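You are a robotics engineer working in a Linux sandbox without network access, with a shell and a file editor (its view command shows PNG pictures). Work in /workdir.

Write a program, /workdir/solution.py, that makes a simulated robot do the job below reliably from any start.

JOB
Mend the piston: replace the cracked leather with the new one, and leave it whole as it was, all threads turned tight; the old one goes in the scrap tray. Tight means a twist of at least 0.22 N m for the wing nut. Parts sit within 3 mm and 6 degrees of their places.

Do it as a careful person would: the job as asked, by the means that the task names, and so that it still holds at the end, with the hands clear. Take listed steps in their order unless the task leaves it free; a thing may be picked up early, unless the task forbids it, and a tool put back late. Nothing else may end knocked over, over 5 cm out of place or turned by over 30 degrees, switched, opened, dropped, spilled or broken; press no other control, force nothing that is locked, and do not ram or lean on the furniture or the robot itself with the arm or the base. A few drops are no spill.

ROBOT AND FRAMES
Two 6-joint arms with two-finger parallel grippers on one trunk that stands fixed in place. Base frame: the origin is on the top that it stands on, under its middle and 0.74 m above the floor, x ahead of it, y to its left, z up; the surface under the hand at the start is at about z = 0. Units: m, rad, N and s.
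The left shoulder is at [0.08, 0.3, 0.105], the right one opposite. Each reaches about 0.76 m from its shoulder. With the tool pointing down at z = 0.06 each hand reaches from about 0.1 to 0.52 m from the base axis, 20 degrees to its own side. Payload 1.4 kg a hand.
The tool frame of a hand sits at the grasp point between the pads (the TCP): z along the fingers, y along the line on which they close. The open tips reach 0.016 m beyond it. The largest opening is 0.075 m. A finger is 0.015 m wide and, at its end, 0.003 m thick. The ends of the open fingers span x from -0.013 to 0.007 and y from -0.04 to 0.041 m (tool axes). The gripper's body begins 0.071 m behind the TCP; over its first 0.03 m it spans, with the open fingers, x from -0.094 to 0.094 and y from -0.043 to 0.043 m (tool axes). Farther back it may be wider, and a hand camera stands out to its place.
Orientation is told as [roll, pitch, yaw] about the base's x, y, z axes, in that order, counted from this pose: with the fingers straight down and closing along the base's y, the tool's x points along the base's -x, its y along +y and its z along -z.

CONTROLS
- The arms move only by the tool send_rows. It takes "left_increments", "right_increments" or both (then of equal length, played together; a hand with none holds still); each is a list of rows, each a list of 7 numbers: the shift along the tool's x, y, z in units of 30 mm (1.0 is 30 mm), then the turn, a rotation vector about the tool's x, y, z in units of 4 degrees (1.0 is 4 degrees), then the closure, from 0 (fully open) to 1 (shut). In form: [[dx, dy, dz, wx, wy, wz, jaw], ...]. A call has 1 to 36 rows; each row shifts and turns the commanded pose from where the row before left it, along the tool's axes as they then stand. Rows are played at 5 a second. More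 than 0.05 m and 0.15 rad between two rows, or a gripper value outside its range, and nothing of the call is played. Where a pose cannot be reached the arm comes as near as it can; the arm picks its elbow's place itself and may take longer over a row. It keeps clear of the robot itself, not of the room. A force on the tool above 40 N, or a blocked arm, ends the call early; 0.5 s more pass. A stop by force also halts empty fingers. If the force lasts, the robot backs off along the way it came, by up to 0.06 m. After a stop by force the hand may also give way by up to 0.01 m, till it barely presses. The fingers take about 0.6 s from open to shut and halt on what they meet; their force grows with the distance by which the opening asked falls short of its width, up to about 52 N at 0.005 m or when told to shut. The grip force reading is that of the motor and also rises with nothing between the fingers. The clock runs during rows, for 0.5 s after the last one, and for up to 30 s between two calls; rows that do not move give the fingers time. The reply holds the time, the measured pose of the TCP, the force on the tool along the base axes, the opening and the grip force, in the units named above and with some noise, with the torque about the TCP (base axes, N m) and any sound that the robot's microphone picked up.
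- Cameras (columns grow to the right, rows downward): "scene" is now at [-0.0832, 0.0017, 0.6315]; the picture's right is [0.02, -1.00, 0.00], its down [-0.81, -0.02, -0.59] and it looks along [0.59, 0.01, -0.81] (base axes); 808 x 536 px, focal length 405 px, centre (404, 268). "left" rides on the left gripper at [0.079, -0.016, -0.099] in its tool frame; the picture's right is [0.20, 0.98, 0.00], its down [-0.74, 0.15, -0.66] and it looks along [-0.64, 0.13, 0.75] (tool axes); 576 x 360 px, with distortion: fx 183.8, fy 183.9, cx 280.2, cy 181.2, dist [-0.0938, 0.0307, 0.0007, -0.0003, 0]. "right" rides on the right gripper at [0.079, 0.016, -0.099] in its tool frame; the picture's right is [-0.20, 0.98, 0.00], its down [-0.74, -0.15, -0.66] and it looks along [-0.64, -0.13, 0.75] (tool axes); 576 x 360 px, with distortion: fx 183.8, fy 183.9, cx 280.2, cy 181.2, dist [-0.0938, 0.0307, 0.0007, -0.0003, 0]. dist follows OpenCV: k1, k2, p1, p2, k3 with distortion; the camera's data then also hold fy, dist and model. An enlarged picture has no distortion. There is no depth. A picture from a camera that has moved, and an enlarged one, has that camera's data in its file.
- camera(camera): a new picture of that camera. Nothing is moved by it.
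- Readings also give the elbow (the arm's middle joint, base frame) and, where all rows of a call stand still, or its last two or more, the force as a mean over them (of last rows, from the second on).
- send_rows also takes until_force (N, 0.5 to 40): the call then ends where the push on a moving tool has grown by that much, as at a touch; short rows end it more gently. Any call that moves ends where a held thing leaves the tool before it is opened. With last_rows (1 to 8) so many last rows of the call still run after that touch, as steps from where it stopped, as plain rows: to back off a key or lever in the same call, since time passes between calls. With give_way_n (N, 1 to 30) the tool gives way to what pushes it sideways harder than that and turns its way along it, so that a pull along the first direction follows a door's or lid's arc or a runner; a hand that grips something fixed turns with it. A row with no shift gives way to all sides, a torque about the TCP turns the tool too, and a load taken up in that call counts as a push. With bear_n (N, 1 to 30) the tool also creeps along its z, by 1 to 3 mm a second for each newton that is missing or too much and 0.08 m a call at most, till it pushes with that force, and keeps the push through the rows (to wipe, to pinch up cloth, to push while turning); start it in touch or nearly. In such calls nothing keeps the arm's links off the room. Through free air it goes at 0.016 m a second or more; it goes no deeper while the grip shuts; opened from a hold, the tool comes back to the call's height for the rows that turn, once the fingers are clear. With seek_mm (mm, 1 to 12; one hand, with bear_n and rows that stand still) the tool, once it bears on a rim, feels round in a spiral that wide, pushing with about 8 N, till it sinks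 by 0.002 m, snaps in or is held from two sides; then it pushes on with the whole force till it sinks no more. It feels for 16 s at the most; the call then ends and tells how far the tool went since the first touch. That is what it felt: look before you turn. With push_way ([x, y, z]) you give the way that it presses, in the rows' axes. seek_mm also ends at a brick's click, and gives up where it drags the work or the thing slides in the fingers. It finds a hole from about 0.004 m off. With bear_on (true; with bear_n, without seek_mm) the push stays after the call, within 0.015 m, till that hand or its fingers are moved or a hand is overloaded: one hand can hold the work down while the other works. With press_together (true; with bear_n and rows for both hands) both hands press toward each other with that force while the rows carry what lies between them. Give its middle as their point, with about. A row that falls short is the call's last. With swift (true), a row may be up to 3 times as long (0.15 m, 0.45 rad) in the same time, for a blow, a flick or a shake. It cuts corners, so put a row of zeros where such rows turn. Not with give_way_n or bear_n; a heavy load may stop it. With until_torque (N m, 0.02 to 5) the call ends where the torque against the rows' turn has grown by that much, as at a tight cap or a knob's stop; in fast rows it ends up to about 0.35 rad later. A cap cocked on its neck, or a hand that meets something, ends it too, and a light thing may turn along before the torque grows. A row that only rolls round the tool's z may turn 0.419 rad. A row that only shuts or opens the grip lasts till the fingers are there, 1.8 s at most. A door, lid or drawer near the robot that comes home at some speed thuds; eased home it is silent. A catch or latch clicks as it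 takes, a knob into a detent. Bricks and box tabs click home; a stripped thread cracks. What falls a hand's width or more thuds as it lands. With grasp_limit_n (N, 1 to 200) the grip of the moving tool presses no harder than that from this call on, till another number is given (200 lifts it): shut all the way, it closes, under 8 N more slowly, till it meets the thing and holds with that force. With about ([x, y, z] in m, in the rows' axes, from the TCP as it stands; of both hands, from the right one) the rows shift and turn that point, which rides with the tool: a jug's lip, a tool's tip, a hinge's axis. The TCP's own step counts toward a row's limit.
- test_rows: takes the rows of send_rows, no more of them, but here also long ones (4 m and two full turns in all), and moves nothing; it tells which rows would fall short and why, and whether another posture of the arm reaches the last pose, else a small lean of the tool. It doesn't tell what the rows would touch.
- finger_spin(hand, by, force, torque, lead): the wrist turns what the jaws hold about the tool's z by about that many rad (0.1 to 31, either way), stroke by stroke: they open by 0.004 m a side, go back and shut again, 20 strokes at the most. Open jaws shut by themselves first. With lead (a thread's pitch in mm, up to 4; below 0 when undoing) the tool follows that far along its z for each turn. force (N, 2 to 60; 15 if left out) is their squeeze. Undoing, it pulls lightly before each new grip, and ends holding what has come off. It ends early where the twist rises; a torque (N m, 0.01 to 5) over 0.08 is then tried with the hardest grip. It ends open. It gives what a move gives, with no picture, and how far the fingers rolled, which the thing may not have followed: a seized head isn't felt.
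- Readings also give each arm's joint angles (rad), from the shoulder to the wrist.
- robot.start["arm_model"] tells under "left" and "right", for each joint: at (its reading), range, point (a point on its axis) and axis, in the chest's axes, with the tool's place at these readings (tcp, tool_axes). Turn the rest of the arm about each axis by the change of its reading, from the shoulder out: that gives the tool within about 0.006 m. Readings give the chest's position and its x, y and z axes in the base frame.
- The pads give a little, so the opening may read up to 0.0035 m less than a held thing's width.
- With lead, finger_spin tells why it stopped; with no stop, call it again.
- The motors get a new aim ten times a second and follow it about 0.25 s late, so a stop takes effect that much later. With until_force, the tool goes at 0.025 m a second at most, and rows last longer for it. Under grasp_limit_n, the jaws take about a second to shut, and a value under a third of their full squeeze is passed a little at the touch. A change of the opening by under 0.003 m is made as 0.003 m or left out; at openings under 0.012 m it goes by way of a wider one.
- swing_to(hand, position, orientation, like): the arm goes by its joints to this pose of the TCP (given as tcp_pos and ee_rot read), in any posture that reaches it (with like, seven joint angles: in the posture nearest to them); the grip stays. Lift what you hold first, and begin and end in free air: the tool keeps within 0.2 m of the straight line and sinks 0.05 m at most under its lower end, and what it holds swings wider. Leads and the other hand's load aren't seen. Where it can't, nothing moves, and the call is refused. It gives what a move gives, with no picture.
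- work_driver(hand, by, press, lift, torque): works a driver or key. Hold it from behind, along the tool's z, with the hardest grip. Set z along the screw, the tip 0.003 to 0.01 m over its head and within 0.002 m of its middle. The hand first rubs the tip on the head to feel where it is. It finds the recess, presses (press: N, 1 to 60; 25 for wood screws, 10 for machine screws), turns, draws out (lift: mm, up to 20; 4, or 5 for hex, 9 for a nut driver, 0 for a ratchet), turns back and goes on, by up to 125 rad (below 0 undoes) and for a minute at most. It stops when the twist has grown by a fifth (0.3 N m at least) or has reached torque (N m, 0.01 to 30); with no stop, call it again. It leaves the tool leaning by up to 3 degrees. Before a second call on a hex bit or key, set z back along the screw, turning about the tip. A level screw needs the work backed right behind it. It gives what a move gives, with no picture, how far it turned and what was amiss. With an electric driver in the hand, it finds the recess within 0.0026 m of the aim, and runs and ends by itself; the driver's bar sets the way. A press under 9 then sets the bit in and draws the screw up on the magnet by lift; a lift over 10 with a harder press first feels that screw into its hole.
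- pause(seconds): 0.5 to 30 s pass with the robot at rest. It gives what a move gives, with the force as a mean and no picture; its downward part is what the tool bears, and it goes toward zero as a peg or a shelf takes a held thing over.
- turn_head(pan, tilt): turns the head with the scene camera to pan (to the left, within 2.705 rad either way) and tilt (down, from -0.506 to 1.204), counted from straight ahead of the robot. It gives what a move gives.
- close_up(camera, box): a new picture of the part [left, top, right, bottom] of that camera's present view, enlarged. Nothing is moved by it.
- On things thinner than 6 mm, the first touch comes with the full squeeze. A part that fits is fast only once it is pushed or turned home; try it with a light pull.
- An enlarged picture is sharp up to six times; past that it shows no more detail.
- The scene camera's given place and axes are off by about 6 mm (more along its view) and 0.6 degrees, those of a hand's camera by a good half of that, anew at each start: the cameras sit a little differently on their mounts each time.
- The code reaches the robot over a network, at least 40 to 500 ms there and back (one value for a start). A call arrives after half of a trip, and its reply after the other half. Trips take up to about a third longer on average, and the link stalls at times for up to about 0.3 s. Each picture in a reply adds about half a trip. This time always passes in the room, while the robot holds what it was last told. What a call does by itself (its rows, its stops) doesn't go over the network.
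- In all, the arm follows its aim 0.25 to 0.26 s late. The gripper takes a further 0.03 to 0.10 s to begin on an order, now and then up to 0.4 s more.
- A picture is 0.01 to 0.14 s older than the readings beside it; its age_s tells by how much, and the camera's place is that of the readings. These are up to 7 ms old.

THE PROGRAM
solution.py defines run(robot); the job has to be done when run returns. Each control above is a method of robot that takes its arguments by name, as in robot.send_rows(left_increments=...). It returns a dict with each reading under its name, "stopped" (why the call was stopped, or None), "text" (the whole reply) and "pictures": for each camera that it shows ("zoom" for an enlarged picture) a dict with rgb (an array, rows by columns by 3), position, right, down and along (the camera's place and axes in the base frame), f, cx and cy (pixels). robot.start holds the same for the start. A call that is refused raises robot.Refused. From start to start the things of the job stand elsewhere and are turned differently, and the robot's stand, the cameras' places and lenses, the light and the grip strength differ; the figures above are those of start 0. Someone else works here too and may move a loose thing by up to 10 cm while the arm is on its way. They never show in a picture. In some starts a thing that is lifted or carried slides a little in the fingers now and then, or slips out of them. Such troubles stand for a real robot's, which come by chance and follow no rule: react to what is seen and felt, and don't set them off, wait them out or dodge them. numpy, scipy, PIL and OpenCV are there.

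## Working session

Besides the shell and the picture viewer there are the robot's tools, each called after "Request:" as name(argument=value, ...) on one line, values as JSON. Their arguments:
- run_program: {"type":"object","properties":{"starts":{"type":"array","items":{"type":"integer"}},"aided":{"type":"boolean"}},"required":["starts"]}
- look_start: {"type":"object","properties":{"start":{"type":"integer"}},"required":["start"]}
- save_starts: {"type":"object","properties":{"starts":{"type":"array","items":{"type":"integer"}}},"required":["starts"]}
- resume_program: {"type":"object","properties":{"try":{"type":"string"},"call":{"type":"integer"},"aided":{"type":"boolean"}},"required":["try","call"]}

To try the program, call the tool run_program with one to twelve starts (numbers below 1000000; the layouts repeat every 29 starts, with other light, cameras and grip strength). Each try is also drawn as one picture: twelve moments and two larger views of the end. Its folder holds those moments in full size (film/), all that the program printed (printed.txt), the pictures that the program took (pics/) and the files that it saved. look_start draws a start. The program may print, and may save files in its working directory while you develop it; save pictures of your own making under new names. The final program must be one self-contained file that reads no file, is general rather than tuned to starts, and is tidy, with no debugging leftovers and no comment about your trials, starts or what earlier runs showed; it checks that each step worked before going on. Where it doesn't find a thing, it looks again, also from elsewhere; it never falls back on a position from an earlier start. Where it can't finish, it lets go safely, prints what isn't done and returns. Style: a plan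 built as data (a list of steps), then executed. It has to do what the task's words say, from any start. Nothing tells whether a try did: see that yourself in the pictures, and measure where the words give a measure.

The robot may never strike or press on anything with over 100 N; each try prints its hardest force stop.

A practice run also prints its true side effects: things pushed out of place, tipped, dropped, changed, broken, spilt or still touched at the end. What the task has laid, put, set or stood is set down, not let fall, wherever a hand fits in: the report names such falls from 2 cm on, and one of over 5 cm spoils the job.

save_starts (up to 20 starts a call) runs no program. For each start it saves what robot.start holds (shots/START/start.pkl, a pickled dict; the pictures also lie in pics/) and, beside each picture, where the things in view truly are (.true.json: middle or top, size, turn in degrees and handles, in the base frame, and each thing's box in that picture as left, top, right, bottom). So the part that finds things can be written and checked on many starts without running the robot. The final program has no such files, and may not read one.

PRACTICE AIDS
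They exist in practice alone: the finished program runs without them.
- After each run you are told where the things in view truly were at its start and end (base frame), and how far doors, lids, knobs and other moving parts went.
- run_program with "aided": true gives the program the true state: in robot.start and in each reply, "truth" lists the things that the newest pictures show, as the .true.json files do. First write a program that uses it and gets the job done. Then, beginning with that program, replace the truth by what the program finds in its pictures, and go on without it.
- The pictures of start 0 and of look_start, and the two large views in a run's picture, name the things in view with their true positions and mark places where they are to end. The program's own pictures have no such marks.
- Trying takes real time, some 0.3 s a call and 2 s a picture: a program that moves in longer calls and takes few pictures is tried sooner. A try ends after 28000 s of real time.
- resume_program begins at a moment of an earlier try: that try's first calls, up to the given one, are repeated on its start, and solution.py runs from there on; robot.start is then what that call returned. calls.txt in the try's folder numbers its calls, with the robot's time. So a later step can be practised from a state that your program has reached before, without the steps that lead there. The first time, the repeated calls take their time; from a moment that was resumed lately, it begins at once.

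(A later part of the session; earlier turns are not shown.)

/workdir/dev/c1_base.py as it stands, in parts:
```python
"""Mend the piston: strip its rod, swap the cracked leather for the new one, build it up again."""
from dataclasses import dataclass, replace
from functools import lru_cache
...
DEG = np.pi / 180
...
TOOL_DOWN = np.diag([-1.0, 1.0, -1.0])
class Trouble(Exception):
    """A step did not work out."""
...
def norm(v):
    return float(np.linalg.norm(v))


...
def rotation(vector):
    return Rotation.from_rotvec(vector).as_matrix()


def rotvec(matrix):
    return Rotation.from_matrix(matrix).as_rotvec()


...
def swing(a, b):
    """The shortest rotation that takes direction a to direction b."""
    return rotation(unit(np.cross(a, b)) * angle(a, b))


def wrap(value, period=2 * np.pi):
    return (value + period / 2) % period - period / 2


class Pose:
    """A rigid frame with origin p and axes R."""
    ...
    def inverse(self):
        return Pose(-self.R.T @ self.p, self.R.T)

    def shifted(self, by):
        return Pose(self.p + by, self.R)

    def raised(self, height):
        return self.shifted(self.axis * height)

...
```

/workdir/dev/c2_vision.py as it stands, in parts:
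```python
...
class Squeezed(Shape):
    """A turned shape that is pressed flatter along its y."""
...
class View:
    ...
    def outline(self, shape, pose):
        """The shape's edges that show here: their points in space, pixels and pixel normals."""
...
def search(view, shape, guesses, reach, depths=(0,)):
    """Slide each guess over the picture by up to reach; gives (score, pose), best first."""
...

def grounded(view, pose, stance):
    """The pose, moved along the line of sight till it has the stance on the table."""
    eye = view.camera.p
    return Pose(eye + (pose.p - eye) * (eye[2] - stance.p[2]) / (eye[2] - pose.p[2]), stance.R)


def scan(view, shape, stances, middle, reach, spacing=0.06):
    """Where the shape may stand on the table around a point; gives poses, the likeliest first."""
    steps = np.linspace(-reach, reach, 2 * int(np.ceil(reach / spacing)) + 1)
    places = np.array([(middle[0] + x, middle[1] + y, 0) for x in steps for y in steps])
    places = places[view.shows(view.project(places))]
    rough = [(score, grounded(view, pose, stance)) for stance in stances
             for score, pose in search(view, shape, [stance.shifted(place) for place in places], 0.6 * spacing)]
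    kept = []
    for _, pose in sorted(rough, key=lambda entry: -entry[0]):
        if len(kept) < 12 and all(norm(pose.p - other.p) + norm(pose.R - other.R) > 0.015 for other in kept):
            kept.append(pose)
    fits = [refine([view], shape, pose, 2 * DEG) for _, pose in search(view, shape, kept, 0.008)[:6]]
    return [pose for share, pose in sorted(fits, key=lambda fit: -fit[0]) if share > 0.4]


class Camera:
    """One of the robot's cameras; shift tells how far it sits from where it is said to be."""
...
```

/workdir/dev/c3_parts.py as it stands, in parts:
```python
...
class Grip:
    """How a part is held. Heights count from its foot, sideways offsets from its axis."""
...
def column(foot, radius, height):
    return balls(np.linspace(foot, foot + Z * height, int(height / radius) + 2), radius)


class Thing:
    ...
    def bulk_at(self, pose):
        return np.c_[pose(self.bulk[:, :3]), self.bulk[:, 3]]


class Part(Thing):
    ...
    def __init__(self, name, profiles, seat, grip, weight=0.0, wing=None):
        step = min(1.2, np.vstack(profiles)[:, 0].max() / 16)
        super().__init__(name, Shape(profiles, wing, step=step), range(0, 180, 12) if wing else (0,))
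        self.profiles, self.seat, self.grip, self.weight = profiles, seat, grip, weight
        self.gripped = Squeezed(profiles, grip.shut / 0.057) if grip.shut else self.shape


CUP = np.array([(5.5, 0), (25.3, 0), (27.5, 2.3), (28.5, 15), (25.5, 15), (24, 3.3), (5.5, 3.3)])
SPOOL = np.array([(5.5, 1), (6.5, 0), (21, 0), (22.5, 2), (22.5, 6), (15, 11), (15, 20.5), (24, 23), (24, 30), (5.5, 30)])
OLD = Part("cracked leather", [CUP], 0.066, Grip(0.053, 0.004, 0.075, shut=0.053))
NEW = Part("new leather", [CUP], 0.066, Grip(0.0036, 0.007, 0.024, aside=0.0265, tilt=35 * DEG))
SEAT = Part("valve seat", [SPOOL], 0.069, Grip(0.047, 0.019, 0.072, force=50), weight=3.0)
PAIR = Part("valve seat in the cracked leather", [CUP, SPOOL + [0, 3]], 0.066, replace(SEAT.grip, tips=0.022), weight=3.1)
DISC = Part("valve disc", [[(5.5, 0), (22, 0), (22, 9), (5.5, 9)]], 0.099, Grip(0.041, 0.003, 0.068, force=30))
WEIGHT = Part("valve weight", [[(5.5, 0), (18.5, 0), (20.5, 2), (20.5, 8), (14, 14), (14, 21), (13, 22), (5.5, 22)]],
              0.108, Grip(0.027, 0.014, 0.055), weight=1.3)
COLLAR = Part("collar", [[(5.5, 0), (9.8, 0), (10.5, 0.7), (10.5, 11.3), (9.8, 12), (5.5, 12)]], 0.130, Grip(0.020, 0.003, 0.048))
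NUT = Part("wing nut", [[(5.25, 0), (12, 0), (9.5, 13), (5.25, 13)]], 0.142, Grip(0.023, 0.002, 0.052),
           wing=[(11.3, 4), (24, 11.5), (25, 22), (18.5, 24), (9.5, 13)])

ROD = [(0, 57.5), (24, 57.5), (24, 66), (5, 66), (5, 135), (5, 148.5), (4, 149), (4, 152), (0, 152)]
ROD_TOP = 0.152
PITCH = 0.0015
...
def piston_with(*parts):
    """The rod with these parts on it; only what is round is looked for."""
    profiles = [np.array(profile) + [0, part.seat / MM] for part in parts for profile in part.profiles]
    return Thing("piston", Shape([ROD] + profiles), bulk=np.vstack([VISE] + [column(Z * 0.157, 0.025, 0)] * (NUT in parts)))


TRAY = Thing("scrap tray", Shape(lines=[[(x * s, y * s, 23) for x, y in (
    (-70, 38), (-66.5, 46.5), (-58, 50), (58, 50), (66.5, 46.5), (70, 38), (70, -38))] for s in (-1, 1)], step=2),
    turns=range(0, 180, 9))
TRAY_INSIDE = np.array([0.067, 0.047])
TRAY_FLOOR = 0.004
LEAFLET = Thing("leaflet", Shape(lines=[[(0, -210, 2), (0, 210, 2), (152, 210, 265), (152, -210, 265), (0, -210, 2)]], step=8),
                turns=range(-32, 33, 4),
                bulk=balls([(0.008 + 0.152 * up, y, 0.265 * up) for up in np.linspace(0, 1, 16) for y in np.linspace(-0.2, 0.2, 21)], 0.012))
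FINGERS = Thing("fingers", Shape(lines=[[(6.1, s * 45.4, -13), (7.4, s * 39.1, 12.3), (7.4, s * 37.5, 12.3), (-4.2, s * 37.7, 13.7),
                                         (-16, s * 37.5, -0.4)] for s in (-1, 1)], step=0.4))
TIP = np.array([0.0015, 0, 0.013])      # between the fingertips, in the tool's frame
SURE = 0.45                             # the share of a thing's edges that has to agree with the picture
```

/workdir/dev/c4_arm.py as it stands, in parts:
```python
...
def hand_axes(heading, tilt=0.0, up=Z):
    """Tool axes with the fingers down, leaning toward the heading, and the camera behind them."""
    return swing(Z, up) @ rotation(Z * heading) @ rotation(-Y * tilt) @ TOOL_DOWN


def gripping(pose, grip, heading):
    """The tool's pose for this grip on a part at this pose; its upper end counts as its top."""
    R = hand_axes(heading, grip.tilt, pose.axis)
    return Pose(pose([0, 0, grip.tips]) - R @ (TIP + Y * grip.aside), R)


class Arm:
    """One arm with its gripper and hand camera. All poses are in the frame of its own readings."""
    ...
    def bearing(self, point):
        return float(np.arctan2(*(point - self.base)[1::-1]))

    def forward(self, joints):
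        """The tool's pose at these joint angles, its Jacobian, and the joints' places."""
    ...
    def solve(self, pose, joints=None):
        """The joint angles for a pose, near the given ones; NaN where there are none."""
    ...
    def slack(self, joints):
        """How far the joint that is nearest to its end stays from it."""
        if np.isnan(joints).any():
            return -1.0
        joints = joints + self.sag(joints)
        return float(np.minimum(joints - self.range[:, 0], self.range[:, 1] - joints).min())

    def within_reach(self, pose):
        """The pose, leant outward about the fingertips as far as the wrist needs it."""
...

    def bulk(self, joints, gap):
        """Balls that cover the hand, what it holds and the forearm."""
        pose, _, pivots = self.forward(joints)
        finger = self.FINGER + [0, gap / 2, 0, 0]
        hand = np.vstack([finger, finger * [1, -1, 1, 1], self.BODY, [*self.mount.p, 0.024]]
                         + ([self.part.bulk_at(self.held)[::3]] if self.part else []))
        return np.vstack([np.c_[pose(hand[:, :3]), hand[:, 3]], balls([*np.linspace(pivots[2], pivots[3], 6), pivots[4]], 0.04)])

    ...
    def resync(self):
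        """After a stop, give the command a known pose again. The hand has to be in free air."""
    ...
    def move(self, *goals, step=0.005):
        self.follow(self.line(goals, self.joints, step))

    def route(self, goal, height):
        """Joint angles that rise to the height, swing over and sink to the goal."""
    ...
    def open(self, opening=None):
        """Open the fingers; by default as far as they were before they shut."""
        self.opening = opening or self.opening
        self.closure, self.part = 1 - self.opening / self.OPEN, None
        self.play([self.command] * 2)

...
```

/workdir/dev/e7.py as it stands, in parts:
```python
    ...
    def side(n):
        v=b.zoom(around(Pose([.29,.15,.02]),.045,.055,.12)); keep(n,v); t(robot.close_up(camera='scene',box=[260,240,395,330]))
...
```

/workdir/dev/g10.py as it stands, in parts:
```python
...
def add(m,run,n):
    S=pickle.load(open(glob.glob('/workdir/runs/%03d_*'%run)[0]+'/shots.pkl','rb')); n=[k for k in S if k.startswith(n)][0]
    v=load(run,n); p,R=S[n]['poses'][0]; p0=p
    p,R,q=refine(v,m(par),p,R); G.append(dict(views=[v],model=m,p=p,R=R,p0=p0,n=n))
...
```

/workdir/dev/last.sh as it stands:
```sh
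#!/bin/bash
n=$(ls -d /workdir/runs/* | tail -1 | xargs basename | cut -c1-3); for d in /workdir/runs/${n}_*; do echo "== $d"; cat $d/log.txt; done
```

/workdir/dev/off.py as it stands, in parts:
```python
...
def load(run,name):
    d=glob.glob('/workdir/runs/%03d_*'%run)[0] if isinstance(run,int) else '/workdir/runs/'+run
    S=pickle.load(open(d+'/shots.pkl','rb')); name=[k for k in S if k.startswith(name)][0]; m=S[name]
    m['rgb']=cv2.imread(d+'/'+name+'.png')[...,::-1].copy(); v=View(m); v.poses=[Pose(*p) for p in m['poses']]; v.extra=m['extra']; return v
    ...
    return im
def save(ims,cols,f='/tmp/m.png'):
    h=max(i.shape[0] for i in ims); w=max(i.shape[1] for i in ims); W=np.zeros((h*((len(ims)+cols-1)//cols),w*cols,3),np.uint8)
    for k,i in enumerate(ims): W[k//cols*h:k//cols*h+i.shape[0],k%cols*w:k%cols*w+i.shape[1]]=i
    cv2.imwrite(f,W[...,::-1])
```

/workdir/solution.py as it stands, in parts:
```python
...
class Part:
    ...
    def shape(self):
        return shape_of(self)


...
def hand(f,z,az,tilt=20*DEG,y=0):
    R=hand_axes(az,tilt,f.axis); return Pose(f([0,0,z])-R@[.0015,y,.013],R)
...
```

```bash
cd /workdir/dev; python3 - <<'E'
s=open('c3_parts.py').read()
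s=s.replace('Grip(0.053, 0.004, 0.075, shut=0.053))','Grip(0.053, 0.005, 0.075, shut=0.053, tilt=25 * DEG))')
s=s.replace('''        self.gripped = Squeezed(profiles, grip.shut / 0.057) if grip.shut else self.shape
''','''        self.gripped = Squeezed(profiles, grip.shut / 0.057) if grip.shut else self.shape

    def flipped(self, pose):
        """The frame at the part's other end."""
        return pose @ Pose(Z * self.height, rotation(X * np.pi))
''')
s=s.replace('''ROD = [(0, 57.5)''','''OLD.stances.append(OLD.flipped(Pose()))

ROD = [(0, 57.5)''').replace("(9.5, 13)])\n\nOLD.stances","(9.5, 13)])\nOLD.stances")
open('c3_parts.py','w').write(s)
s=open('c2_vision.py').read()
s=s.replace('''    steps = np.linspace(-reach, reach, 2 * int(np.ceil(reach / spacing)) + 1)
    places = np.array([(middle[0] + x, middle[1] + y, 0) for x in steps for y in steps])
''','''    places = grid(middle, reach, spacing)
''').replace('''def grounded(''','''def grid(middle, reach, spacing):
    """Points on the table, as far from the middle as reach tells for x and y."""
    xs, ys = [np.linspace(m - r, m + r, int(np.ceil(2 * r / spacing - 1e-6)) + 1) for m, r in zip(middle, reach)]
    return np.array([(x, y, 0) for x in xs for y in ys])


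def grounded(''').replace("reach, spacing=0.06):","reach, spacing):")
open('c2_vision.py','w').write(s)
E
cat > c5_bench.py <<'E'
# ---------------------------------------------------------------- the bench

def headings(middle, widest=120):
    """Headings about a middle one, the nearest first."""
    return [middle + turn * DEG for turn in sorted(range(-widest, widest + 1, 15), key=abs)]


def apart(a, b):
    return norm((a - b)[:2])


class Bench:
    """What stands where, how to find it, and how to get about between the things."""
    AMPLE, SCANT = 0.025, 0.008     # room around the hand

    def __init__(self, robot):
        self.arms = [Arm(robot, "left"), Arm(robot, "right")]
        self.head = Camera(robot, "scene")
        self.stack = [PAIR, DISC, WEIGHT, COLLAR, NUT]
        self.rod = None
        self.places = {}    # poses of the things that are known to be on the table
        self.hints = {}     # where things were last

    @property
    def piston(self):
        return piston_with(*self.stack)

    def obstacles(self, arm, ignore=None):
        things = {**self.places, **({self.piston: self.rod} if self.rod else {})}
        return np.vstack([column(np.zeros(3), 0.045, 0.6)]
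                         + [column(each.base, 0.045, 0.12) for each in self.arms]
                         + [each.bulk(each.joints, each.gap) for each in self.arms if each is not arm]
                         + [thing.bulk_at(pose) for thing, pose in things.items() if thing is not ignore])

    def choose(self, arm, options, poses, gap, ignore=None, floor=-0.03):
        """The first option whose tool poses are well in reach and have ample room, else the best; and its room."""
        obstacles, best = self.obstacles(arm, ignore), (None, self.SCANT)
        for option in options:
            room = self.AMPLE
            for pose in poses(option):
                joints = arm.solve(pose)
                room = min(room, 0.2 * arm.slack(joints))
                if room > best[1]:
                    room = min(room, arm.room(joints, gap, obstacles, floor))
                if room <= best[1]:
                    break
            else:
                best = option, room
                if room == self.AMPLE:
                    break
        return best

    def travel(self, arm, goal):
        """Go to a pose through free air, no higher than it takes."""
        arm.resync()
        obstacles, best = self.obstacles(arm), (-1.0, None)
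        for height in (0.0, 0.07, 0.11, 0.15, 0.19, 0.22, 0.25, 0.29):
            try:
                path = arm.route(goal, height)
            except Trouble:
                continue
            rooms = [arm.room(joints, arm.gap, obstacles) for joints in path]
            spare = min(rooms) - min(self.AMPLE, rooms[0], rooms[-1])
            if spare > -0.003:
                return arm.follow(path)
            if min(rooms) > max(best[0], self.SCANT):
                best = min(rooms), path
        if best[1] is None:
            raise Trouble("no free way for the arm")
        arm.follow(best[1])

    def retire(self, arm):
        """Take the hand aside, high over the table."""
        heading = arm.outward * 25 * DEG
        self.travel(arm, Pose(arm.base + rotation(Z * heading) @ (0.21, 0, 0.16), hand_axes(heading, 15 * DEG)))

    def see(self, camera, thing, guess, reach=0.006, stances=(Pose(),)):
        """Take a close picture of the thing, and give its pose."""
        view = camera.zoom(guess(thing.points), reach)
        share, pose = locate(view, thing.shape, [guess @ stance for stance in stances], reach, reach)
        if share < SURE:
            raise Trouble(f"the {thing.name} is not where it was expected")
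        return pose

    def look_out(self, arm, point, turn):
        """Bring the hand camera to where it overlooks the table around a point; tells whether it could."""
        def poses(heading):
            return [Pose(point + rotation(Z * heading) @ (-0.09, 0, height), hand_axes(heading, 8 * DEG))]

        for height in (0.14, 0.19):
            heading, _ = self.choose(arm, headings(arm.bearing(point) + turn, 30), poses, arm.gap)
            if heading is not None:
                self.travel(arm, poses(heading)[0])
                return True
        return False

    def outlooks(self, hint):
        """Bring one camera after the other into place; yields it with the area that it is to search."""
        def from_hands(point, turn):
            for arm in sorted(self.arms, key=lambda each: (each.part is not None, apart(each.base, point))):
                if self.look_out(arm, point, turn):
                    yield arm, point, (0.12, 0.12), 0.04
                    return

        table = (0.28, 0.0), (0.21, 0.48), 0.06
        if hint is not None:
            yield from from_hands(hint * [1, 1, 0], 0)
        yield self.head, *table
        for arm in self.arms:
            self.retire(arm)
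        yield self.head, *table
        tiles = sorted(grid((0.32, 0), (0.2, 0.5), 0.2), key=lambda tile: 0 if hint is None else apart(tile, hint))
        for tile in tiles:
            yield self.head, tile, (0.12, 0.12), 0.06
        for turn in (0, 50 * DEG, -50 * DEG):
            for tile in tiles:
                yield from from_hands(tile, turn)

    def find(self, thing):
        """Search the table for a thing, and give its pose."""
        for camera, middle, reach, spacing in self.outlooks(self.hints.get(thing)):
            view = camera.zoom(grid(middle, reach, spacing), 0.03)
            for guess in scan(view, thing.shape, thing.stances, middle, reach, spacing)[:3]:
                if abs(guess.p[2]) > 0.07 or any(apart(guess.p, other.p) < 0.025 for known, other in self.places.items() if known is not TRAY):
                    continue
                try:
                    pose = self.see(camera, thing, guess, 0.012)
                except Trouble:
                    continue
                lowest = pose(thing.points)[:, 2].min() - min(stance(thing.points)[:, 2].min() for stance in thing.stances)
                if abs(lowest) < 0.035:
                    eye = view.camera.p
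                    return pose.shifted((eye - pose.p) * -lowest / (eye - pose.p)[2]) if camera is self.head else pose
        raise Trouble(f"the {thing.name} is nowhere to be seen")

    def place_of(self, thing):
        if thing not in self.places:
            self.places[thing] = self.find(thing)
        return self.places[thing]

    def confirm(self, arm, thing, reach, stances=(Pose(),)):
        """See a thing again where it was; if it has gone, it will be searched for."""
        guess = self.places.pop(thing)
        self.hints[thing] = guess.p
        self.places[thing] = self.see(arm, thing, guess, reach, stances)
        return self.places[thing]

    def free_spot(self, arm, taker):
        """A clear spot where the arm can set down what it holds, and the taker can get it."""
        grip = arm.part.grip
        obstacles = self.obstacles(arm)
        low = obstacles[obstacles[:, 2] < 0.08]
        spots = sorted(grid((0.28, 0), (0.12, 0.5), 0.02), key=lambda spot: apart(spot, self.rod.p) + 0.7 * apart(spot, taker.base))
        for clear in (0.08, 0.06, 0.045):
            for spot in spots:
                if (cdist([spot[:2]], low[:, :2])[0] - low[:, 3]).min() < clear or any(not 0.2 < apart(spot, each.base) < 0.45 for each in (arm, taker)):
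                    continue
                heading, room = self.choose(arm, headings(arm.bearing(spot), 15), lambda h: [arm.placing(Pose(spot), h)], grip.opening)
                if room == self.AMPLE and self.best_grip(taker, arm.part, Pose(spot), [grip])[1] == self.AMPLE:
                    return spot, heading
        raise Trouble("no free spot on the table")

    def best_grip(self, arm, part, pose, grips, heading=None):
        """The grip and heading for taking a part off the table, and the room that they leave."""
        heading = arm.bearing(pose.p) if heading is None else heading
        ways = headings(heading)
        if not part.shape.round:
            wings = heading + wrap(np.arctan2(pose.R[1, 0], pose.R[0, 0]) - heading, np.pi)
            ways = [wings, wings + np.pi]
        options = [(replace(grip, aside=aside), way) for grip in grips for way in ways for aside in {grip.aside, -grip.aside}]
        return self.choose(arm, options, lambda option: [gripping(pose.raised(lift), *option) for lift in (0, 0.06)], grips[0].opening, part)


E
python3 - <<'E'
s=open('/workdir/dev/c4_arm.py').read()
s=s.replace('''    def bulk(self, joints, gap):''','''    def placing(self, frame, heading):
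        """The tool's pose that stands the held part on the frame, with that end up which faces the hand."""
        held = self.held if self.held.axis[2] < 0 else self.part.flipped(self.held)
        R = hand_axes(heading, 0, frame.axis)
        R = swing(R @ held.axis, frame.axis) @ R
        return Pose(frame.p - R @ held.p, R)

    def bulk(self, joints, gap):''')
open('/workdir/dev/c4_arm.py','w').write(s)
E
cat > c6_job.py <<'E'
# ---------------------------------------------------------------- the job

class Job(Bench):
    """The steps. Each sets out from what is known at the time, so it can be tried again after a mishap."""
    STROKE = 90 * DEG       # the nut is turned from this roll of the hand to the opposite one
    TIGHT = 0.36            # N m on the nut, beyond what the running wrist shows

    def __init__(self, robot):
        super().__init__(robot)
        self.main = self.helper = None
        self.joined = True      # the cracked leather still clings to the seat
        self.sightings = []     # where the rod appears at various rolls of the hand

    # ---- getting ready

    def survey(self):
        for pose in scan(self.head.whole, LEAFLET.shape, LEAFLET.stances, (0.45, 0), (0.15, 0.42), 0.06)[:1]:
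            self.places[LEAFLET] = grounded(self.head.whole, pose, Pose(R=pose.R))
        self.rod = Pose(self.find(self.piston).p)
        self.main, self.helper = sorted(self.arms, key=lambda arm: apart(arm.base, self.rod.p))
        for arm in self.arms:
            self.retire(arm)
            self.calibrate(arm)
        self.place_of(TRAY)
        self.place_of(NEW)

    def calibrate(self, arm):
        """Find where the hand camera really sits, from its view of the open fingers."""
        share, pose = locate(arm.zoom(arm.pose(FINGERS.points), 0.012), FINGERS.shape, [arm.pose], 0.012, 0.012, tilt=0.001)
        if share > SURE:
            arm.mount_error = arm.mount_error + arm.pose.R.T @ (arm.pose(TIP) - pose(TIP))

    # ---- parts and the table

    def see_held(self, arm, view=None):
        """Measure how the part sits in the fingers."""
        guess = arm.pose @ arm.held
        view = view or arm.zoom(guess(arm.part.points), 0.01)
        share, pose = locate(view, arm.part.gripped, [guess], 0.008, 0.008)
        if arm.part is PAIR:
            bare = locate(view, SEAT.shape, [guess.raised(SEAT.seat - PAIR.seat)], 0.008, 0.008)
            if bare[0] > max(share, SURE):
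                (share, pose), arm.part, self.joined = bare, SEAT, False
                self.hints[OLD] = self.hints[PAIR]
        if share < SURE:
            raise Trouble(f"the {arm.part.name} is not seen in the hand")
        arm.held = arm.pose.inverse() @ pose

    def seize(self, arm, part, pose, grip):
        arm.shut(grip)
        held = arm.pose.inverse() @ pose
        if part.shape.round:
            held.R = swing(np.sign(held.axis[2]) * Z, held.axis) @ (np.eye(3) if held.axis[2] > 0 else TOOL_DOWN)
        arm.part, arm.held = part, held
        self.places.pop(part, None)
        self.hints[part] = pose.p

    def pick_up(self, arm, part, grips):
        """Take a part off the table; tells whether the arm has a way to."""
        def standing(pose):
            return pose if pose.axis[2] > 0 else part.flipped(pose)

        pose, heading = self.place_of(part), None
        for hover, reach in ((0.04, 0.03), (0.008, 0.012)):
            way, _ = self.best_grip(arm, part, standing(pose), grips, heading)
            if way is None:
                return False
            grip, heading = way
            if arm.opening != grip.opening or arm.gap < grip.opening - 0.004:
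                arm.open(grip.opening)
            self.travel(arm, gripping(standing(pose).raised(part.height + hover - grip.tips), grip, heading))
            pose = self.confirm(arm, part, reach, [Pose()] if part.shape.round else part.stances)
        for _ in range(3):
            arm.move(gripping(standing(pose), grip, heading))
            pose = self.confirm(arm, part, 0.006)
            if norm(gripping(standing(pose), grip, heading)(TIP) - arm.pose(TIP)) < 0.002:
                break
        self.seize(arm, part, pose, grip)
        arm.move(arm.pose.shifted(Z * 0.035))
        self.see_held(arm)
        return True

    def set_down(self, arm, spot, heading, opening=None):
        """Lower the held part till it rests on the spot, let go and see that it stands there."""
        part, goal = arm.part, arm.placing(Pose(spot), heading)
        heights = []
        with suppress(Stopped):
            for height in np.arange(0.018, -0.035, -0.003):
                arm.move(goal.shifted(Z * height))
                heights.append(arm.pose.p[2])
                if len(heights) > 2 and heights[-3] - heights[-1] < 0.0025:
                    break
            arm.move(arm.pose)
        self.places[part] = arm.pose @ arm.held
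        arm.open(opening)
        arm.move(arm.pose.shifted(Z * (part.height + 0.025)), step=0.01)
        self.confirm(arm, part, 0.012)

    def park(self, arm, taker):
        spot, heading = self.free_spot(arm, taker)
        self.travel(arm, arm.placing(Pose(spot + Z * 0.035), heading))
        with suppress(Trouble):
            self.see_held(arm)
        self.set_down(arm, spot, heading)

    def fetch(self, arm, part):
        """Get a part into this hand, from wherever it is."""
        other, = set(self.arms) - {arm}
        if arm.part is part:
            return
        if other.part is part:
            self.park(other, arm)
            self.retire(other)
        if arm.part:
            self.park(arm, self.main)
        if self.on_rod(part):
            self.lift_off(part)
            return self.fetch(arm, part) if arm is not self.main else None
        if not self.pick_up(arm, part, [part.grip]):
            grips = [replace(part.grip, tilt=tilt * DEG) for tilt in (20, 0, 40)]
            mover = next((each for each in (arm, other) if not each.part and self.pick_up(each, part, grips)), None)
            if mover is None:
                raise Trouble(f"the {part.name} is out of reach")
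            self.park(mover, arm)
            self.retire(mover)
            self.fetch(arm, part)

    # ---- parts and the rod

    def see_rod(self, reach=0.006, tilt=2 * DEG, view=None):
        view = view or self.main.zoom(self.rod(self.piston.points), reach)
        share, rod = locate(view, self.piston.shape, [self.rod], reach, reach, tilt)
        if share < SURE - 0.1:
            raise Trouble("the piston is not where it was expected")
        self.rod = rod

    def see_both(self, tilt=0.3 * DEG, reach=0.006):
        """Measure the held part and the rod in one picture; gives the part's foot in the rod's frame."""
        arm = self.main
        view = arm.zoom(np.vstack([self.rod(self.piston.points), (arm.pose @ arm.held)(arm.part.points)]), 0.006)
        self.see_held(arm, view)
        view.covers = [(arm.part.shape, arm.pose @ arm.held)]
        self.see_rod(reach, tilt, view)
        return self.foot()

    def foot(self):
        return self.rod.inverse()(self.main.pose(self.main.held.p))

    def see_on_rod(self, part, heights, stances=(Pose(),)):
        """Measure the rod, and a part on it at one of the heights, in one picture; gives the part's pose."""
        below = piston_with(*[other for other in self.stack if other is not part])
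        guesses = [self.rod.raised(height) @ stance for height in heights for stance in stances]
        view = self.main.zoom(np.vstack([self.rod(below.points), guesses[0](part.points), guesses[-1](part.points)]), 0.006)
        share, pose = locate(view, part.shape, guesses, 0.006, 0.006, 3 * DEG)
        if share < SURE:
            raise Trouble(f"the {part.name} is not seen on the rod")
        view.covers = [(part.shape, pose)]
        share, rod = locate(view, below.shape, [self.rod], 0.006, 0.006, 0.5 * DEG)
        if share > SURE - 0.1:
            self.rod = rod
        return pose

    def height_of(self, pose):
        return float(self.rod.inverse()(pose.p)[2])

    def over_rod(self, heading=None):
        """Bring the empty hand over the rod and measure it."""
        arm = self.main
        heading = arm.bearing(self.rod.p) if heading is None else heading
        top = ROD_TOP + (0.045 if NUT in self.stack else 0.025)
        self.travel(arm, arm.within_reach(gripping(self.rod.raised(top), COLLAR.grip, heading)))
        self.see_rod(0.03 if not self.sightings else 0.012, 5 * DEG)

    def on_rod(self, part):
        """Whether the part is on the rod; one that was lost near it is looked for there."""
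        if part not in self.stack and part not in self.places and apart(self.hints[part], self.rod.p) < 0.06 and not self.main.part:
            with suppress(Trouble):
                self.over_rod()
                self.see_on_rod(part, [part.seat, ROD_TOP] if part is NUT else [part.seat], part.stances)
                self.stack.append(part)
        return part in self.stack

    def heading_at_rod(self, part, poses):
        """A heading for sliding the part along the rod."""
        arm = self.main
        heading, _ = self.choose(arm, headings(arm.bearing(self.rod.p), 75), lambda heading: [
            poses(self.rod.raised(height), heading) for height in (part.seat, ROD_TOP + 0.005)], part.grip.opening, self.piston)
        if heading is None:
            raise Trouble("the rod is out of reach")
        return heading

    def lift_off(self, part):
        """Take the uppermost part off the rod."""
        arm, grip = self.main, part.grip
        if part is NUT:
            return self.unscrew()
        heading = self.heading_at_rod(part, lambda pose, heading: gripping(pose, grip, heading))
        arm.open(grip.opening)
        self.over_rod(heading)
        clear = gripping(self.rod.raised(ROD_TOP + 0.005), grip, heading)
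        for lift in (0.006, 0, 0):
            arm.move(gripping(self.rod.raised(part.seat + lift), grip, heading), step=0.01)
            self.see_rod()
            if norm(gripping(self.rod.raised(part.seat), grip, heading)(TIP) - arm.pose(TIP)) < 0.0015:
                break
        self.seize(arm, part, self.rod.raised(part.seat), grip)
        self.stack.remove(part)
        arm.move(clear, arm.within_reach(clear.shifted(self.rod.axis * 0.02)))
        self.see_held(arm)

    def align(self, heading):
        """Bring the held part's hole just over the rod's tip."""
        arm = self.main
        self.travel(arm, arm.within_reach(arm.placing(self.rod.raised(ROD_TOP + 0.03), heading)))
        self.see_both(3 * DEG, 0.012)
        for _ in range(5):
            arm.move(arm.placing(self.rod.raised(ROD_TOP + 0.004), heading))
            if norm(self.see_both()[:2]) < 0.0009:
                break

    def feel(self, goal, radius):
        """Bear on the rod's tip and feel round in a spiral."""
        across = [rotation(self.rod.axis * k * 36 * DEG) @ self.rod.R[:, 0] * radius * min(1, k / 14) for k in range(1, 21)]
        self.main.move(*[goal.shifted(offset) for offset in across], goal)

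    def fit(self, part):
        """Put a part on the rod and slide it down to its place."""
        arm = self.main
        if self.on_rod(part):
            return
        self.fetch(arm, part)
        heading = self.heading_at_rod(part, arm.placing)
        self.hints[part] = self.rod.p
        self.align(heading)
        goal = arm.placing(self.rod.raised(ROD_TOP - 0.009), heading)
        arm.move(goal, step=0.002)
        for radius in (0.0015, 0.003, 0.0045):
            if self.foot()[2] > ROD_TOP - 0.0055:
                self.feel(goal, radius)
        height = self.see_both(0.5 * DEG)[2]
        for stage in np.linspace(height, part.seat - 0.003, int((height - part.seat) / 0.03) + 2)[1:]:
            if height > ROD_TOP - 0.004:
                raise Trouble(f"the {part.name} did not go onto the rod")
            arm.move(arm.placing(self.rod.raised(stage), heading))
            height = self.see_both(1 * DEG)[2]
            if height > max(stage, part.seat) + 0.005:
                raise Trouble(f"the {part.name} is stuck on the rod")
        arm.move(arm.pose)
        arm.open()
        self.back_off(arm)
        self.stack.append(part)
        self.over_rod(heading)
        if abs(self.height_of(self.see_on_rod(part, [part.seat])) - part.seat) > 0.004:
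            raise Trouble(f"the {part.name} does not sit at its place")

    # ---- the wing nut

    def wrench(self, roll, foot):
        """The pose of the upright hand around the nut, at a roll from the arm's own direction."""
        rolls = np.array([seen for seen, _ in self.sightings])
        tips = np.array([rod([0, 0, ROD_TOP]) for _, rod in self.sightings])
        terms = np.c_[rolls * 0 + 1, np.cos(rolls), np.sin(rolls)]
        tip = [1, np.cos(roll), np.sin(roll)] @ np.linalg.solve(terms.T @ terms + np.diag([0, 0.01, 0.01]), terms.T @ tips)
        axis = self.sightings[0][1].axis
        return self.main.within_reach(Pose(tip + axis * (foot + 0.012 - ROD_TOP), hand_axes(self.main.bearing(tips[0]) + roll, 0, axis)))

    def roll(self, start, end, foot, lead=0.0):
        rolls = np.linspace(start, end, int(abs(end - start) / 0.135) + 2)[1:]
        self.main.move(*[self.wrench(roll, foot + lead * (roll - start) / (2 * np.pi)) for roll in rolls], step=0.01)

    def surround_nut(self, foot, last):
        """Lower the open hand around the nut, and learn where the rod appears as the hand rolls."""
        arm = self.main
        arm.open(arm.OPEN)
        self.over_rod()
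        self.sightings, roll = [(0.0, self.rod)], 0.0
        arm.move(self.wrench(roll, foot))
        for goal in (0.0, -last, last):
            self.roll(roll, goal, foot)
            self.see_on_rod(NUT, np.arange(NUT.seat, ROD_TOP + 0.001, 0.005), NUT.stances)
            self.sightings, roll = (self.sightings if goal else []) + [(goal, self.rod)], goal

    def grasp_nut(self, here, start, foot):
        """Roll the open hand to the start of a stroke and grip the nut along its wings; gives roll and foot."""
        arm = self.main
        self.roll(here, start, foot)
        nut = self.see_on_rod(NUT, [foot], NUT.stances)
        self.sightings.append((start, self.rod))
        middle = np.sign(start) * 16 * DEG
        roll = middle + wrap(np.arctan2(nut.R[1, 0], nut.R[0, 0]) - arm.bearing(self.rod.p) - middle, np.pi)
        foot = self.height_of(nut)
        self.roll(start, roll, foot)
        arm.shut(NUT.grip)
        return roll, foot

    def comes_free(self):
        """Pull lightly on the gripped nut; gives its pose if it comes."""
        arm = self.main
        with suppress(Stopped):
            arm.move(arm.within_reach(arm.pose.shifted(self.rod.axis * 0.007)), step=0.003)
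        along = Pose(R=self.rod.R.T @ arm.pose.R @ TOOL_DOWN)
        along.R = swing(along.axis, Z) @ along.R
        nut = self.see_on_rod(NUT, [ROD_TOP - 0.001, ROD_TOP + 0.006], [along @ Pose(R=rotation(Z * turn * DEG)) for turn in (-20, 0, 20)])
        return nut if self.height_of(nut) > ROD_TOP + 0.003 else None

    def unscrew(self):
        arm, foot, here = self.main, NUT.seat, -self.STROKE
        self.surround_nut(foot, here)
        for _ in range(24):
            roll, foot = self.grasp_nut(here, -self.STROKE, foot)
            here = self.STROKE
            self.roll(roll, here, foot, PITCH)
            nut = self.comes_free() if foot > ROD_TOP - 0.0035 else None
            if nut:
                self.stack.remove(NUT)
                arm.part, arm.held, self.hints[NUT] = NUT, arm.pose.inverse() @ nut, nut.p
                return self.back_off(arm)
            arm.open()
        raise Trouble("the wing nut does not come off")

    def start_nut(self):
        """Set the nut on the rod's tip and turn it till the thread holds it."""
        arm = self.main
        if self.on_rod(NUT):
            return
        self.fetch(arm, NUT)
        self.hints[NUT] = self.rod.p
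        turns = arm.bearing(self.rod.p) + np.linspace(45, -45, 13) * DEG
        self.align(turns[0])
        goal = arm.placing(self.rod.raised(ROD_TOP - 0.004), turns[0])
        arm.move(goal, step=0.002)
        self.feel(goal, 0.0035)
        for third in np.split(turns[1:], 3):
            self.see_both()
            arm.move(*[arm.placing(self.rod.raised(ROD_TOP - 0.003), heading) for heading in third])
        if self.comes_free():
            raise Trouble("the wing nut did not take the thread")
        arm.open(arm.OPEN)
        self.stack.append(NUT)
        self.back_off(arm)

    def tighten(self):
        """Run the nut down stroke by stroke, feeling the twist, till it is tight."""
        arm, foot, here = self.main, ROD_TOP - 0.001, self.STROKE
        self.surround_nut(foot, here)
        running = [0.08]
        for _ in range(30):
            here, foot = self.grasp_nut(here, self.STROKE, foot)
            twist = 0.0
            while here > -self.STROKE + 1e-6 and twist < self.TIGHT:
                step = (2 if twist > 0.15 else 8 if foot < NUT.seat + 0.004 else 60) * DEG
                goal = max(here - step, -self.STROKE)
                self.roll(here, goal, foot, PITCH)
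                here, foot = goal, foot + PITCH * (goal - here) / (2 * np.pi)
                twist = arm.torque @ self.rod.axis - np.median(running)
                if step > 10 * DEG:
                    running.append(arm.torque @ self.rod.axis)
            arm.open()
            if twist >= self.TIGHT:
                self.back_off(arm)
                self.over_rod()
                if abs(self.height_of(self.see_on_rod(NUT, [foot], NUT.stances)) - NUT.seat) > 0.004:
                    raise Trouble("the wing nut is tight before it is down")
                return
        raise Trouble("the wing nut does not get tight")

    # ---- the cracked leather

    def meeting(self):
        """Where the seat is held out, lying level, and each hand's heading there."""
        holder, helper = self.main, self.helper

        def holding(heading):
            return [holder.placing(frame, heading)]

        def taking(heading):
            return [gripping(OLD.flipped(frame).raised(back), OLD.grip, heading) for back in (0, 0.07)]

        best = self.SCANT, None
        for place in sorted((spot + Z * z for spot in grid((0.28, 0), (0.08, 0.12), 0.04) for z in (0.14, 0.18, 0.22, 0.26)),
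                            key=lambda place: place[2] + apart(place, np.array([0.28, 0, 0]))):
            frame = Pose(place, swing(Z, Y * holder.outward))
            hold, room = self.choose(holder, np.array([0, 45, 90]) * DEG * holder.outward, holding, holder.gap, floor=0.01)
            if room > best[0]:
                take, more = self.choose(helper, np.array([0, 45, 90]) * DEG * helper.outward, taking, helper.OPEN, floor=0.01)
                if min(room, more) > best[0]:
                    best = min(room, more), (frame, hold, take)
            if best[0] == self.AMPLE:
                break
        if best[1] is None:
            raise Trouble("no room for both hands to meet")
        return best[1]

    def strip(self):
        """Lift the seat off with the cracked leather, and pull that off it with the other hand."""
        holder, helper = self.main, self.helper
        if self.joined:
            self.fetch(holder, PAIR)
        if not self.joined:
            return
        self.retire(helper)
        frame, hold, take = self.meeting()
        self.travel(holder, holder.placing(frame, hold))
        self.see_held(holder)
        pose = holder.pose @ holder.held

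        def facing(back):
            return gripping(OLD.flipped(pose).raised(back), OLD.grip, take)

        helper.open(OLD.grip.opening)
        self.travel(helper, facing(0.07))
        try:
            for back, reach in ((0.022, 0.035), (0, 0.008), (0, 0.005)):
                pose = self.see(helper, PAIR, pose, reach)
                helper.move(facing(back))
            for squeeze in (0, 0.002, 0.004):
                self.seize(helper, OLD, pose, replace(OLD.grip, shut=OLD.grip.shut - squeeze))
                for back in (0.006, 0.012, 0.04):
                    with suppress(Stopped):
                        helper.move(facing(back), step=0.002)
                self.see_held(holder)
                if not self.joined:
                    self.hints[OLD] = pose.p
                    break
                helper.open()
                pose = self.see(helper, PAIR, pose, 0.008)
                helper.move(facing(0))
            else:
                raise Trouble("the cracked leather does not come off the seat")
        finally:
            helper.move(facing(0.07), step=0.01)

    def scrap(self):
        """Lay the cracked leather in the tray."""
        def lying():
            return self.places[TRAY].inverse()(self.places[OLD].p) if OLD in self.places else np.ones(3)

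        arm = min(self.arms, key=lambda each: apart(each.base, self.place_of(TRAY).p))
        self.fetch(arm, OLD)
        for hover, reach in ((0.09, 0.035), (0.045, 0.012)):
            tray = self.places[TRAY]
            heading, _ = self.choose(arm, headings(arm.bearing(tray.p), 90),
                                     lambda heading: [arm.placing(Pose(tray.p + Z * lift), heading) for lift in (TRAY_FLOOR, hover)], 0.064)
            if heading is None:
                raise Trouble("the scrap tray is out of reach")
            self.travel(arm, arm.placing(Pose(tray.p + Z * hover), heading))
            tray = self.confirm(arm, TRAY, reach, [Pose(R=rotation(Z * turn * DEG)) for turn in (-8, -4, 0, 4, 8)])
        self.set_down(arm, tray.p + Z * TRAY_FLOOR, heading, 0.064)
        self.confirm(arm, TRAY, 0.012)
        if (abs(lying()[:2]) > TRAY_INSIDE - 0.02).any():
            raise Trouble("the cracked leather is not in the tray")
        self.retire(arm)

    # ---- the rest

    def set_aside(self, part):
        if part not in self.places:
            self.fetch(self.main, part)
            self.park(self.main, self.main)

    def back_off(self, arm):
        """Rise straight out of whatever the hand is in."""
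        tip = arm.pose(TIP)
        at_rod = self.rod is not None and apart(tip, self.rod([0, 0, tip[2]])) < 0.045
        rise = (ROD_TOP + 0.028 + (arm.part.grip.tips if arm.part else 0) if at_rod else 0.05) - tip[2]
        if rise > 0.003:
            arm.move(arm.within_reach(arm.pose.shifted((self.rod.axis if at_rod else Z) * rise)), step=0.008)

    def recover(self):
        """After a mishap, note what has left the hands and bring them into free air."""
        for arm in self.arms:
            if arm.part and arm.gap < 0.4 * arm.part.grip.width:
                self.hints[arm.part], arm.part = arm.pose.p, None
            if not arm.part and arm.gap < arm.opening - 0.004:
                arm.open()
            self.back_off(arm)

    def withdraw(self):
        """Set down what the hands still hold, and take them aside."""
        for arm in self.arms:
            if arm.part:
                self.park(arm, arm)
            self.retire(arm)


PLAN = [
    ("find the things", Job.survey),
    ("unscrew the wing nut and set it aside", Job.set_aside, NUT),
    ("set the collar aside", Job.set_aside, COLLAR),
    ("set the valve weight aside", Job.set_aside, WEIGHT),
    ("set the valve disc aside", Job.set_aside, DISC),
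    ("pull the cracked leather off the valve seat", Job.strip),
    ("put the cracked leather in the scrap tray", Job.scrap),
    ("set the valve seat aside", Job.set_aside, SEAT),
    ("fit the new leather", Job.fit, NEW),
    ("fit the valve seat", Job.fit, SEAT),
    ("fit the valve disc", Job.fit, DISC),
    ("fit the valve weight", Job.fit, WEIGHT),
    ("fit the collar", Job.fit, COLLAR),
    ("start the wing nut on its thread", Job.start_nut),
    ("turn the wing nut tight", Job.tighten),
    ("take the hands clear", Job.withdraw),
]
ATTEMPTS = 6


def run(robot):
    job = Job(robot)
    for index, (words, action, *arguments) in enumerate(PLAN):
        for _ in range(ATTEMPTS):
            try:
                action(job, *arguments)
                break
            except (Trouble, robot.Refused) as trouble:
                print(f"While trying to {words}: {trouble}.")
                with suppress(Trouble, robot.Refused):
                    job.recover()
        else:
            with suppress(Trouble, robot.Refused):
                job.withdraw()
            print("Not done: " + "; ".join(step[0] for step in PLAN[index:]) + ".")
            return
    print("The piston is mended.")
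E
sed -i 's/^from dataclasses/from contextlib import suppress\nfrom dataclasses/' c1_base.py
cat > dbg2.py <<'E'


# ======== development only
import builtins, pickle, time, traceback, functools
np.set_printoptions(precision=1,suppress=True,linewidth=200)
_log=open('log.txt','w'); SHOTS={}; _n=[0]; _t0=time.time(); _d=[0]; _last={}; _views=[]
def log(*a): builtins.print(' '*_d[0],*a,file=_log,flush=True)
def print(*a): builtins.print(*a); log('!!!',*a)
def fmt(v):
    if isinstance(v,Arm): return v.side
    if isinstance(v,Thing): return v.name
    if isinstance(v,Pose): return 'P%s'%(v.p*1e3).round().astype(int)
    if isinstance(v,np.ndarray): return str((v*1e3).round(1))
    if isinstance(v,float): return '%.4g'%v
    if isinstance(v,tuple): return '('+','.join(fmt(x) for x in v)+')'
    if isinstance(v,(int,bool,type(None))): return str(v)
    return '.'
def trace(cls,names,ret=False):
    for name in names.split():
        def make(f,name):
            @functools.wraps(f)
            def g(self,*a,**k):
                log('>',name,*[fmt(x) for x in a],'t=%.0f/%.0f'%(_last.get('t',0),time.time()-_t0)); _d[0]+=1
                try: r=f(self,*a,**k)
                finally: _d[0]-=1
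                if ret: log('<',name,fmt(r))
                return r
            return g
        setattr(cls,name,make(getattr(cls,name),name))
trace(Job,'survey pick_up set_down park lift_off align feel fit surround_nut unscrew start_nut tighten strip scrap set_aside recover withdraw travel')
trace(Job,'find grasp_nut comes_free free_spot meeting',True)
PLAN=[(w,getattr(Job,f.__name__),*a) for w,f,*a in PLAN]
_read=Arm.read
def read(self,reply):
    _read(self,reply); _last.update(reply); self.reply=reply
    extra=[l for l in reply['text'].split('\n') if not l.startswith(('t:','left_','right_','chest','head','left joints','right joints','stops so far'))]
    if extra and any(extra): log('   TEXT',*[e[:200] for e in extra])
Arm.read=read
_follow=Arm.follow
def follow(self,path):
    _follow(self,path); g=self.forward(path[-1])[0]
    log('  mv',self.side[0],len(path),fmt(g),'err',(self.pose(TIP)-g(TIP))*1e3,'%.1f'%(norm(rotvec(g.R.T@self.pose.R))/DEG),'F',np.array(self.reply[self.side+'_contact_force']),'Tz %.2f'%self.torque[2],'gap %.1f'%(self.gap*1e3),'sl %.2f'%min(self.slack(j) for j in path[::3]))
Arm.follow=follow
_shut=Arm.shut
def shut(self,grip):
    try: _shut(self,grip)
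    finally: log('  shut gap %.1f'%(self.gap*1e3),self.reply[self.side+'_gripper_force'])
Arm.shut=shut
_zoom=Camera.zoom
def zoom(self,points,margin):
    v=_zoom(self,points,margin); v.name='%03d'%_n[0]; _n[0]+=1; v.fits=[]
    cv2.imwrite(v.name+'.jpg',v.rgb[...,::-1],[1,93])
    SHOTS[v.name]=dict(position=v.camera.p,right=v.camera.R[:,0],down=v.camera.R[:,1],along=v.camera.R[:,2],f=v.f,cx=v.centre[0]+.5,cy=v.centre[1]+.5,dist=list(v.dist),fits=[])
    return v
Camera.zoom=zoom
def shape_name(s):
    for t in (OLD,NEW,SEAT,PAIR,DISC,WEIGHT,COLLAR,NUT,TRAY,FINGERS):
        if s is t.shape or s is getattr(t,'gripped',0): return t.name.split()[-1] if t not in (OLD,NEW,PAIR) else {OLD:'old',NEW:'new',PAIR:'pair'}[t]
    return 'rod%d'%len(s.profiles)
_locate=locate
def locate(view,shape,guesses,reach,depth,tilt=10*DEG):
    q,p=_locate(view,shape,guesses,reach,depth,tilt); g=guesses[0]; h=.152 if shape_name(shape)[:3]=='rod' else 0
    d=g.raised(h).inverse()@p.raised(h)
    log('  see',view.name,shape_name(shape),'%.2f'%q,'at',p([0,0,h])*1e3,'d',d.p*1e3,'ax',d.axis[:2]/DEG)
    SHOTS[view.name]['fits'].append((shape_name(shape),q,p.p,p.R,view.outline(shape,p)[1].astype(np.float16))); return q,p
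_sb=Job.see_both
def see_both(self,*a):
    r=_sb(self,*a); log('  FOOT',r*1e3); return r
Job.see_both=see_both
_run=run
def run(robot):
    try: _run(robot)
    except Exception: log(traceback.format_exc()); raise
    finally: pickle.dump(SHOTS,open('shots.pkl','wb')); log('END t=%.0f/%.0f'%(_last.get('t',0),time.time()-_t0),'pictures',_n[0])
E
cat > b.sh <<'E'
#!/bin/bash
cd /workdir/dev; cat c[1-9]_*.py "$@" > ../solution.py; python3 -m py_compile ../solution.py
E
cat > ov.py <<'E'
import sys,glob,pickle,cv2,numpy as np
# ov.py run cols width ids...
r=sys.argv[1]; d=sorted(glob.glob('/workdir/runs/*'+r if '_' in r else '/workdir/runs/%03d_*'%int(r)))[-1]; cols=int(sys.argv[2]); w=int(sys.argv[3]); S=pickle.load(open(d+'/shots.pkl','rb')); ims=[]
ids=[]
for a in sys.argv[4:]: ids+=list(range(int(a.split('-')[0]),int(a.split('-')[-1])+1))
for i in ids:
    n='%03d'%i; im=(255*(cv2.imread(d+'/'+n+'.jpg')/255.)**.7).astype(np.uint8); k=w/im.shape[1]; im=cv2.resize(im,None,fx=k,fy=k,interpolation=cv2.INTER_AREA)[:int(w*.667)]
    for j,(name,q,p,R,px) in enumerate(S[n]['fits']):
        for u in px[::2].astype(float):
            x,y=int((u[0]+.5)*k),int((u[1]+.5)*k)
            if y<im.shape[0] and x<im.shape[1]: im[y,x]=[(0,255,0),(255,255,0),(255,0,255)][j%3]
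    cv2.putText(im,n+' '+' '.join('%s %.2f'%f[:2] for f in S[n]['fits']),(2,12),0,.4,(0,255,255),1); ims.append(im)
h=max(i.shape[0] for i in ims); W=np.zeros((h*((len(ims)+cols-1)//cols),w*cols,3),np.uint8)
for k,i in enumerate(ims): W[k//cols*h:k//cols*h+i.shape[0],k%cols*w:k%cols*w+i.shape[1]]=i[:,:w]
cv2.imwrite('/tmp/m.png',W)
E
./b.sh dbg2.py; wc -l ../solution.py
```

```text
1392 ../solution.py
```

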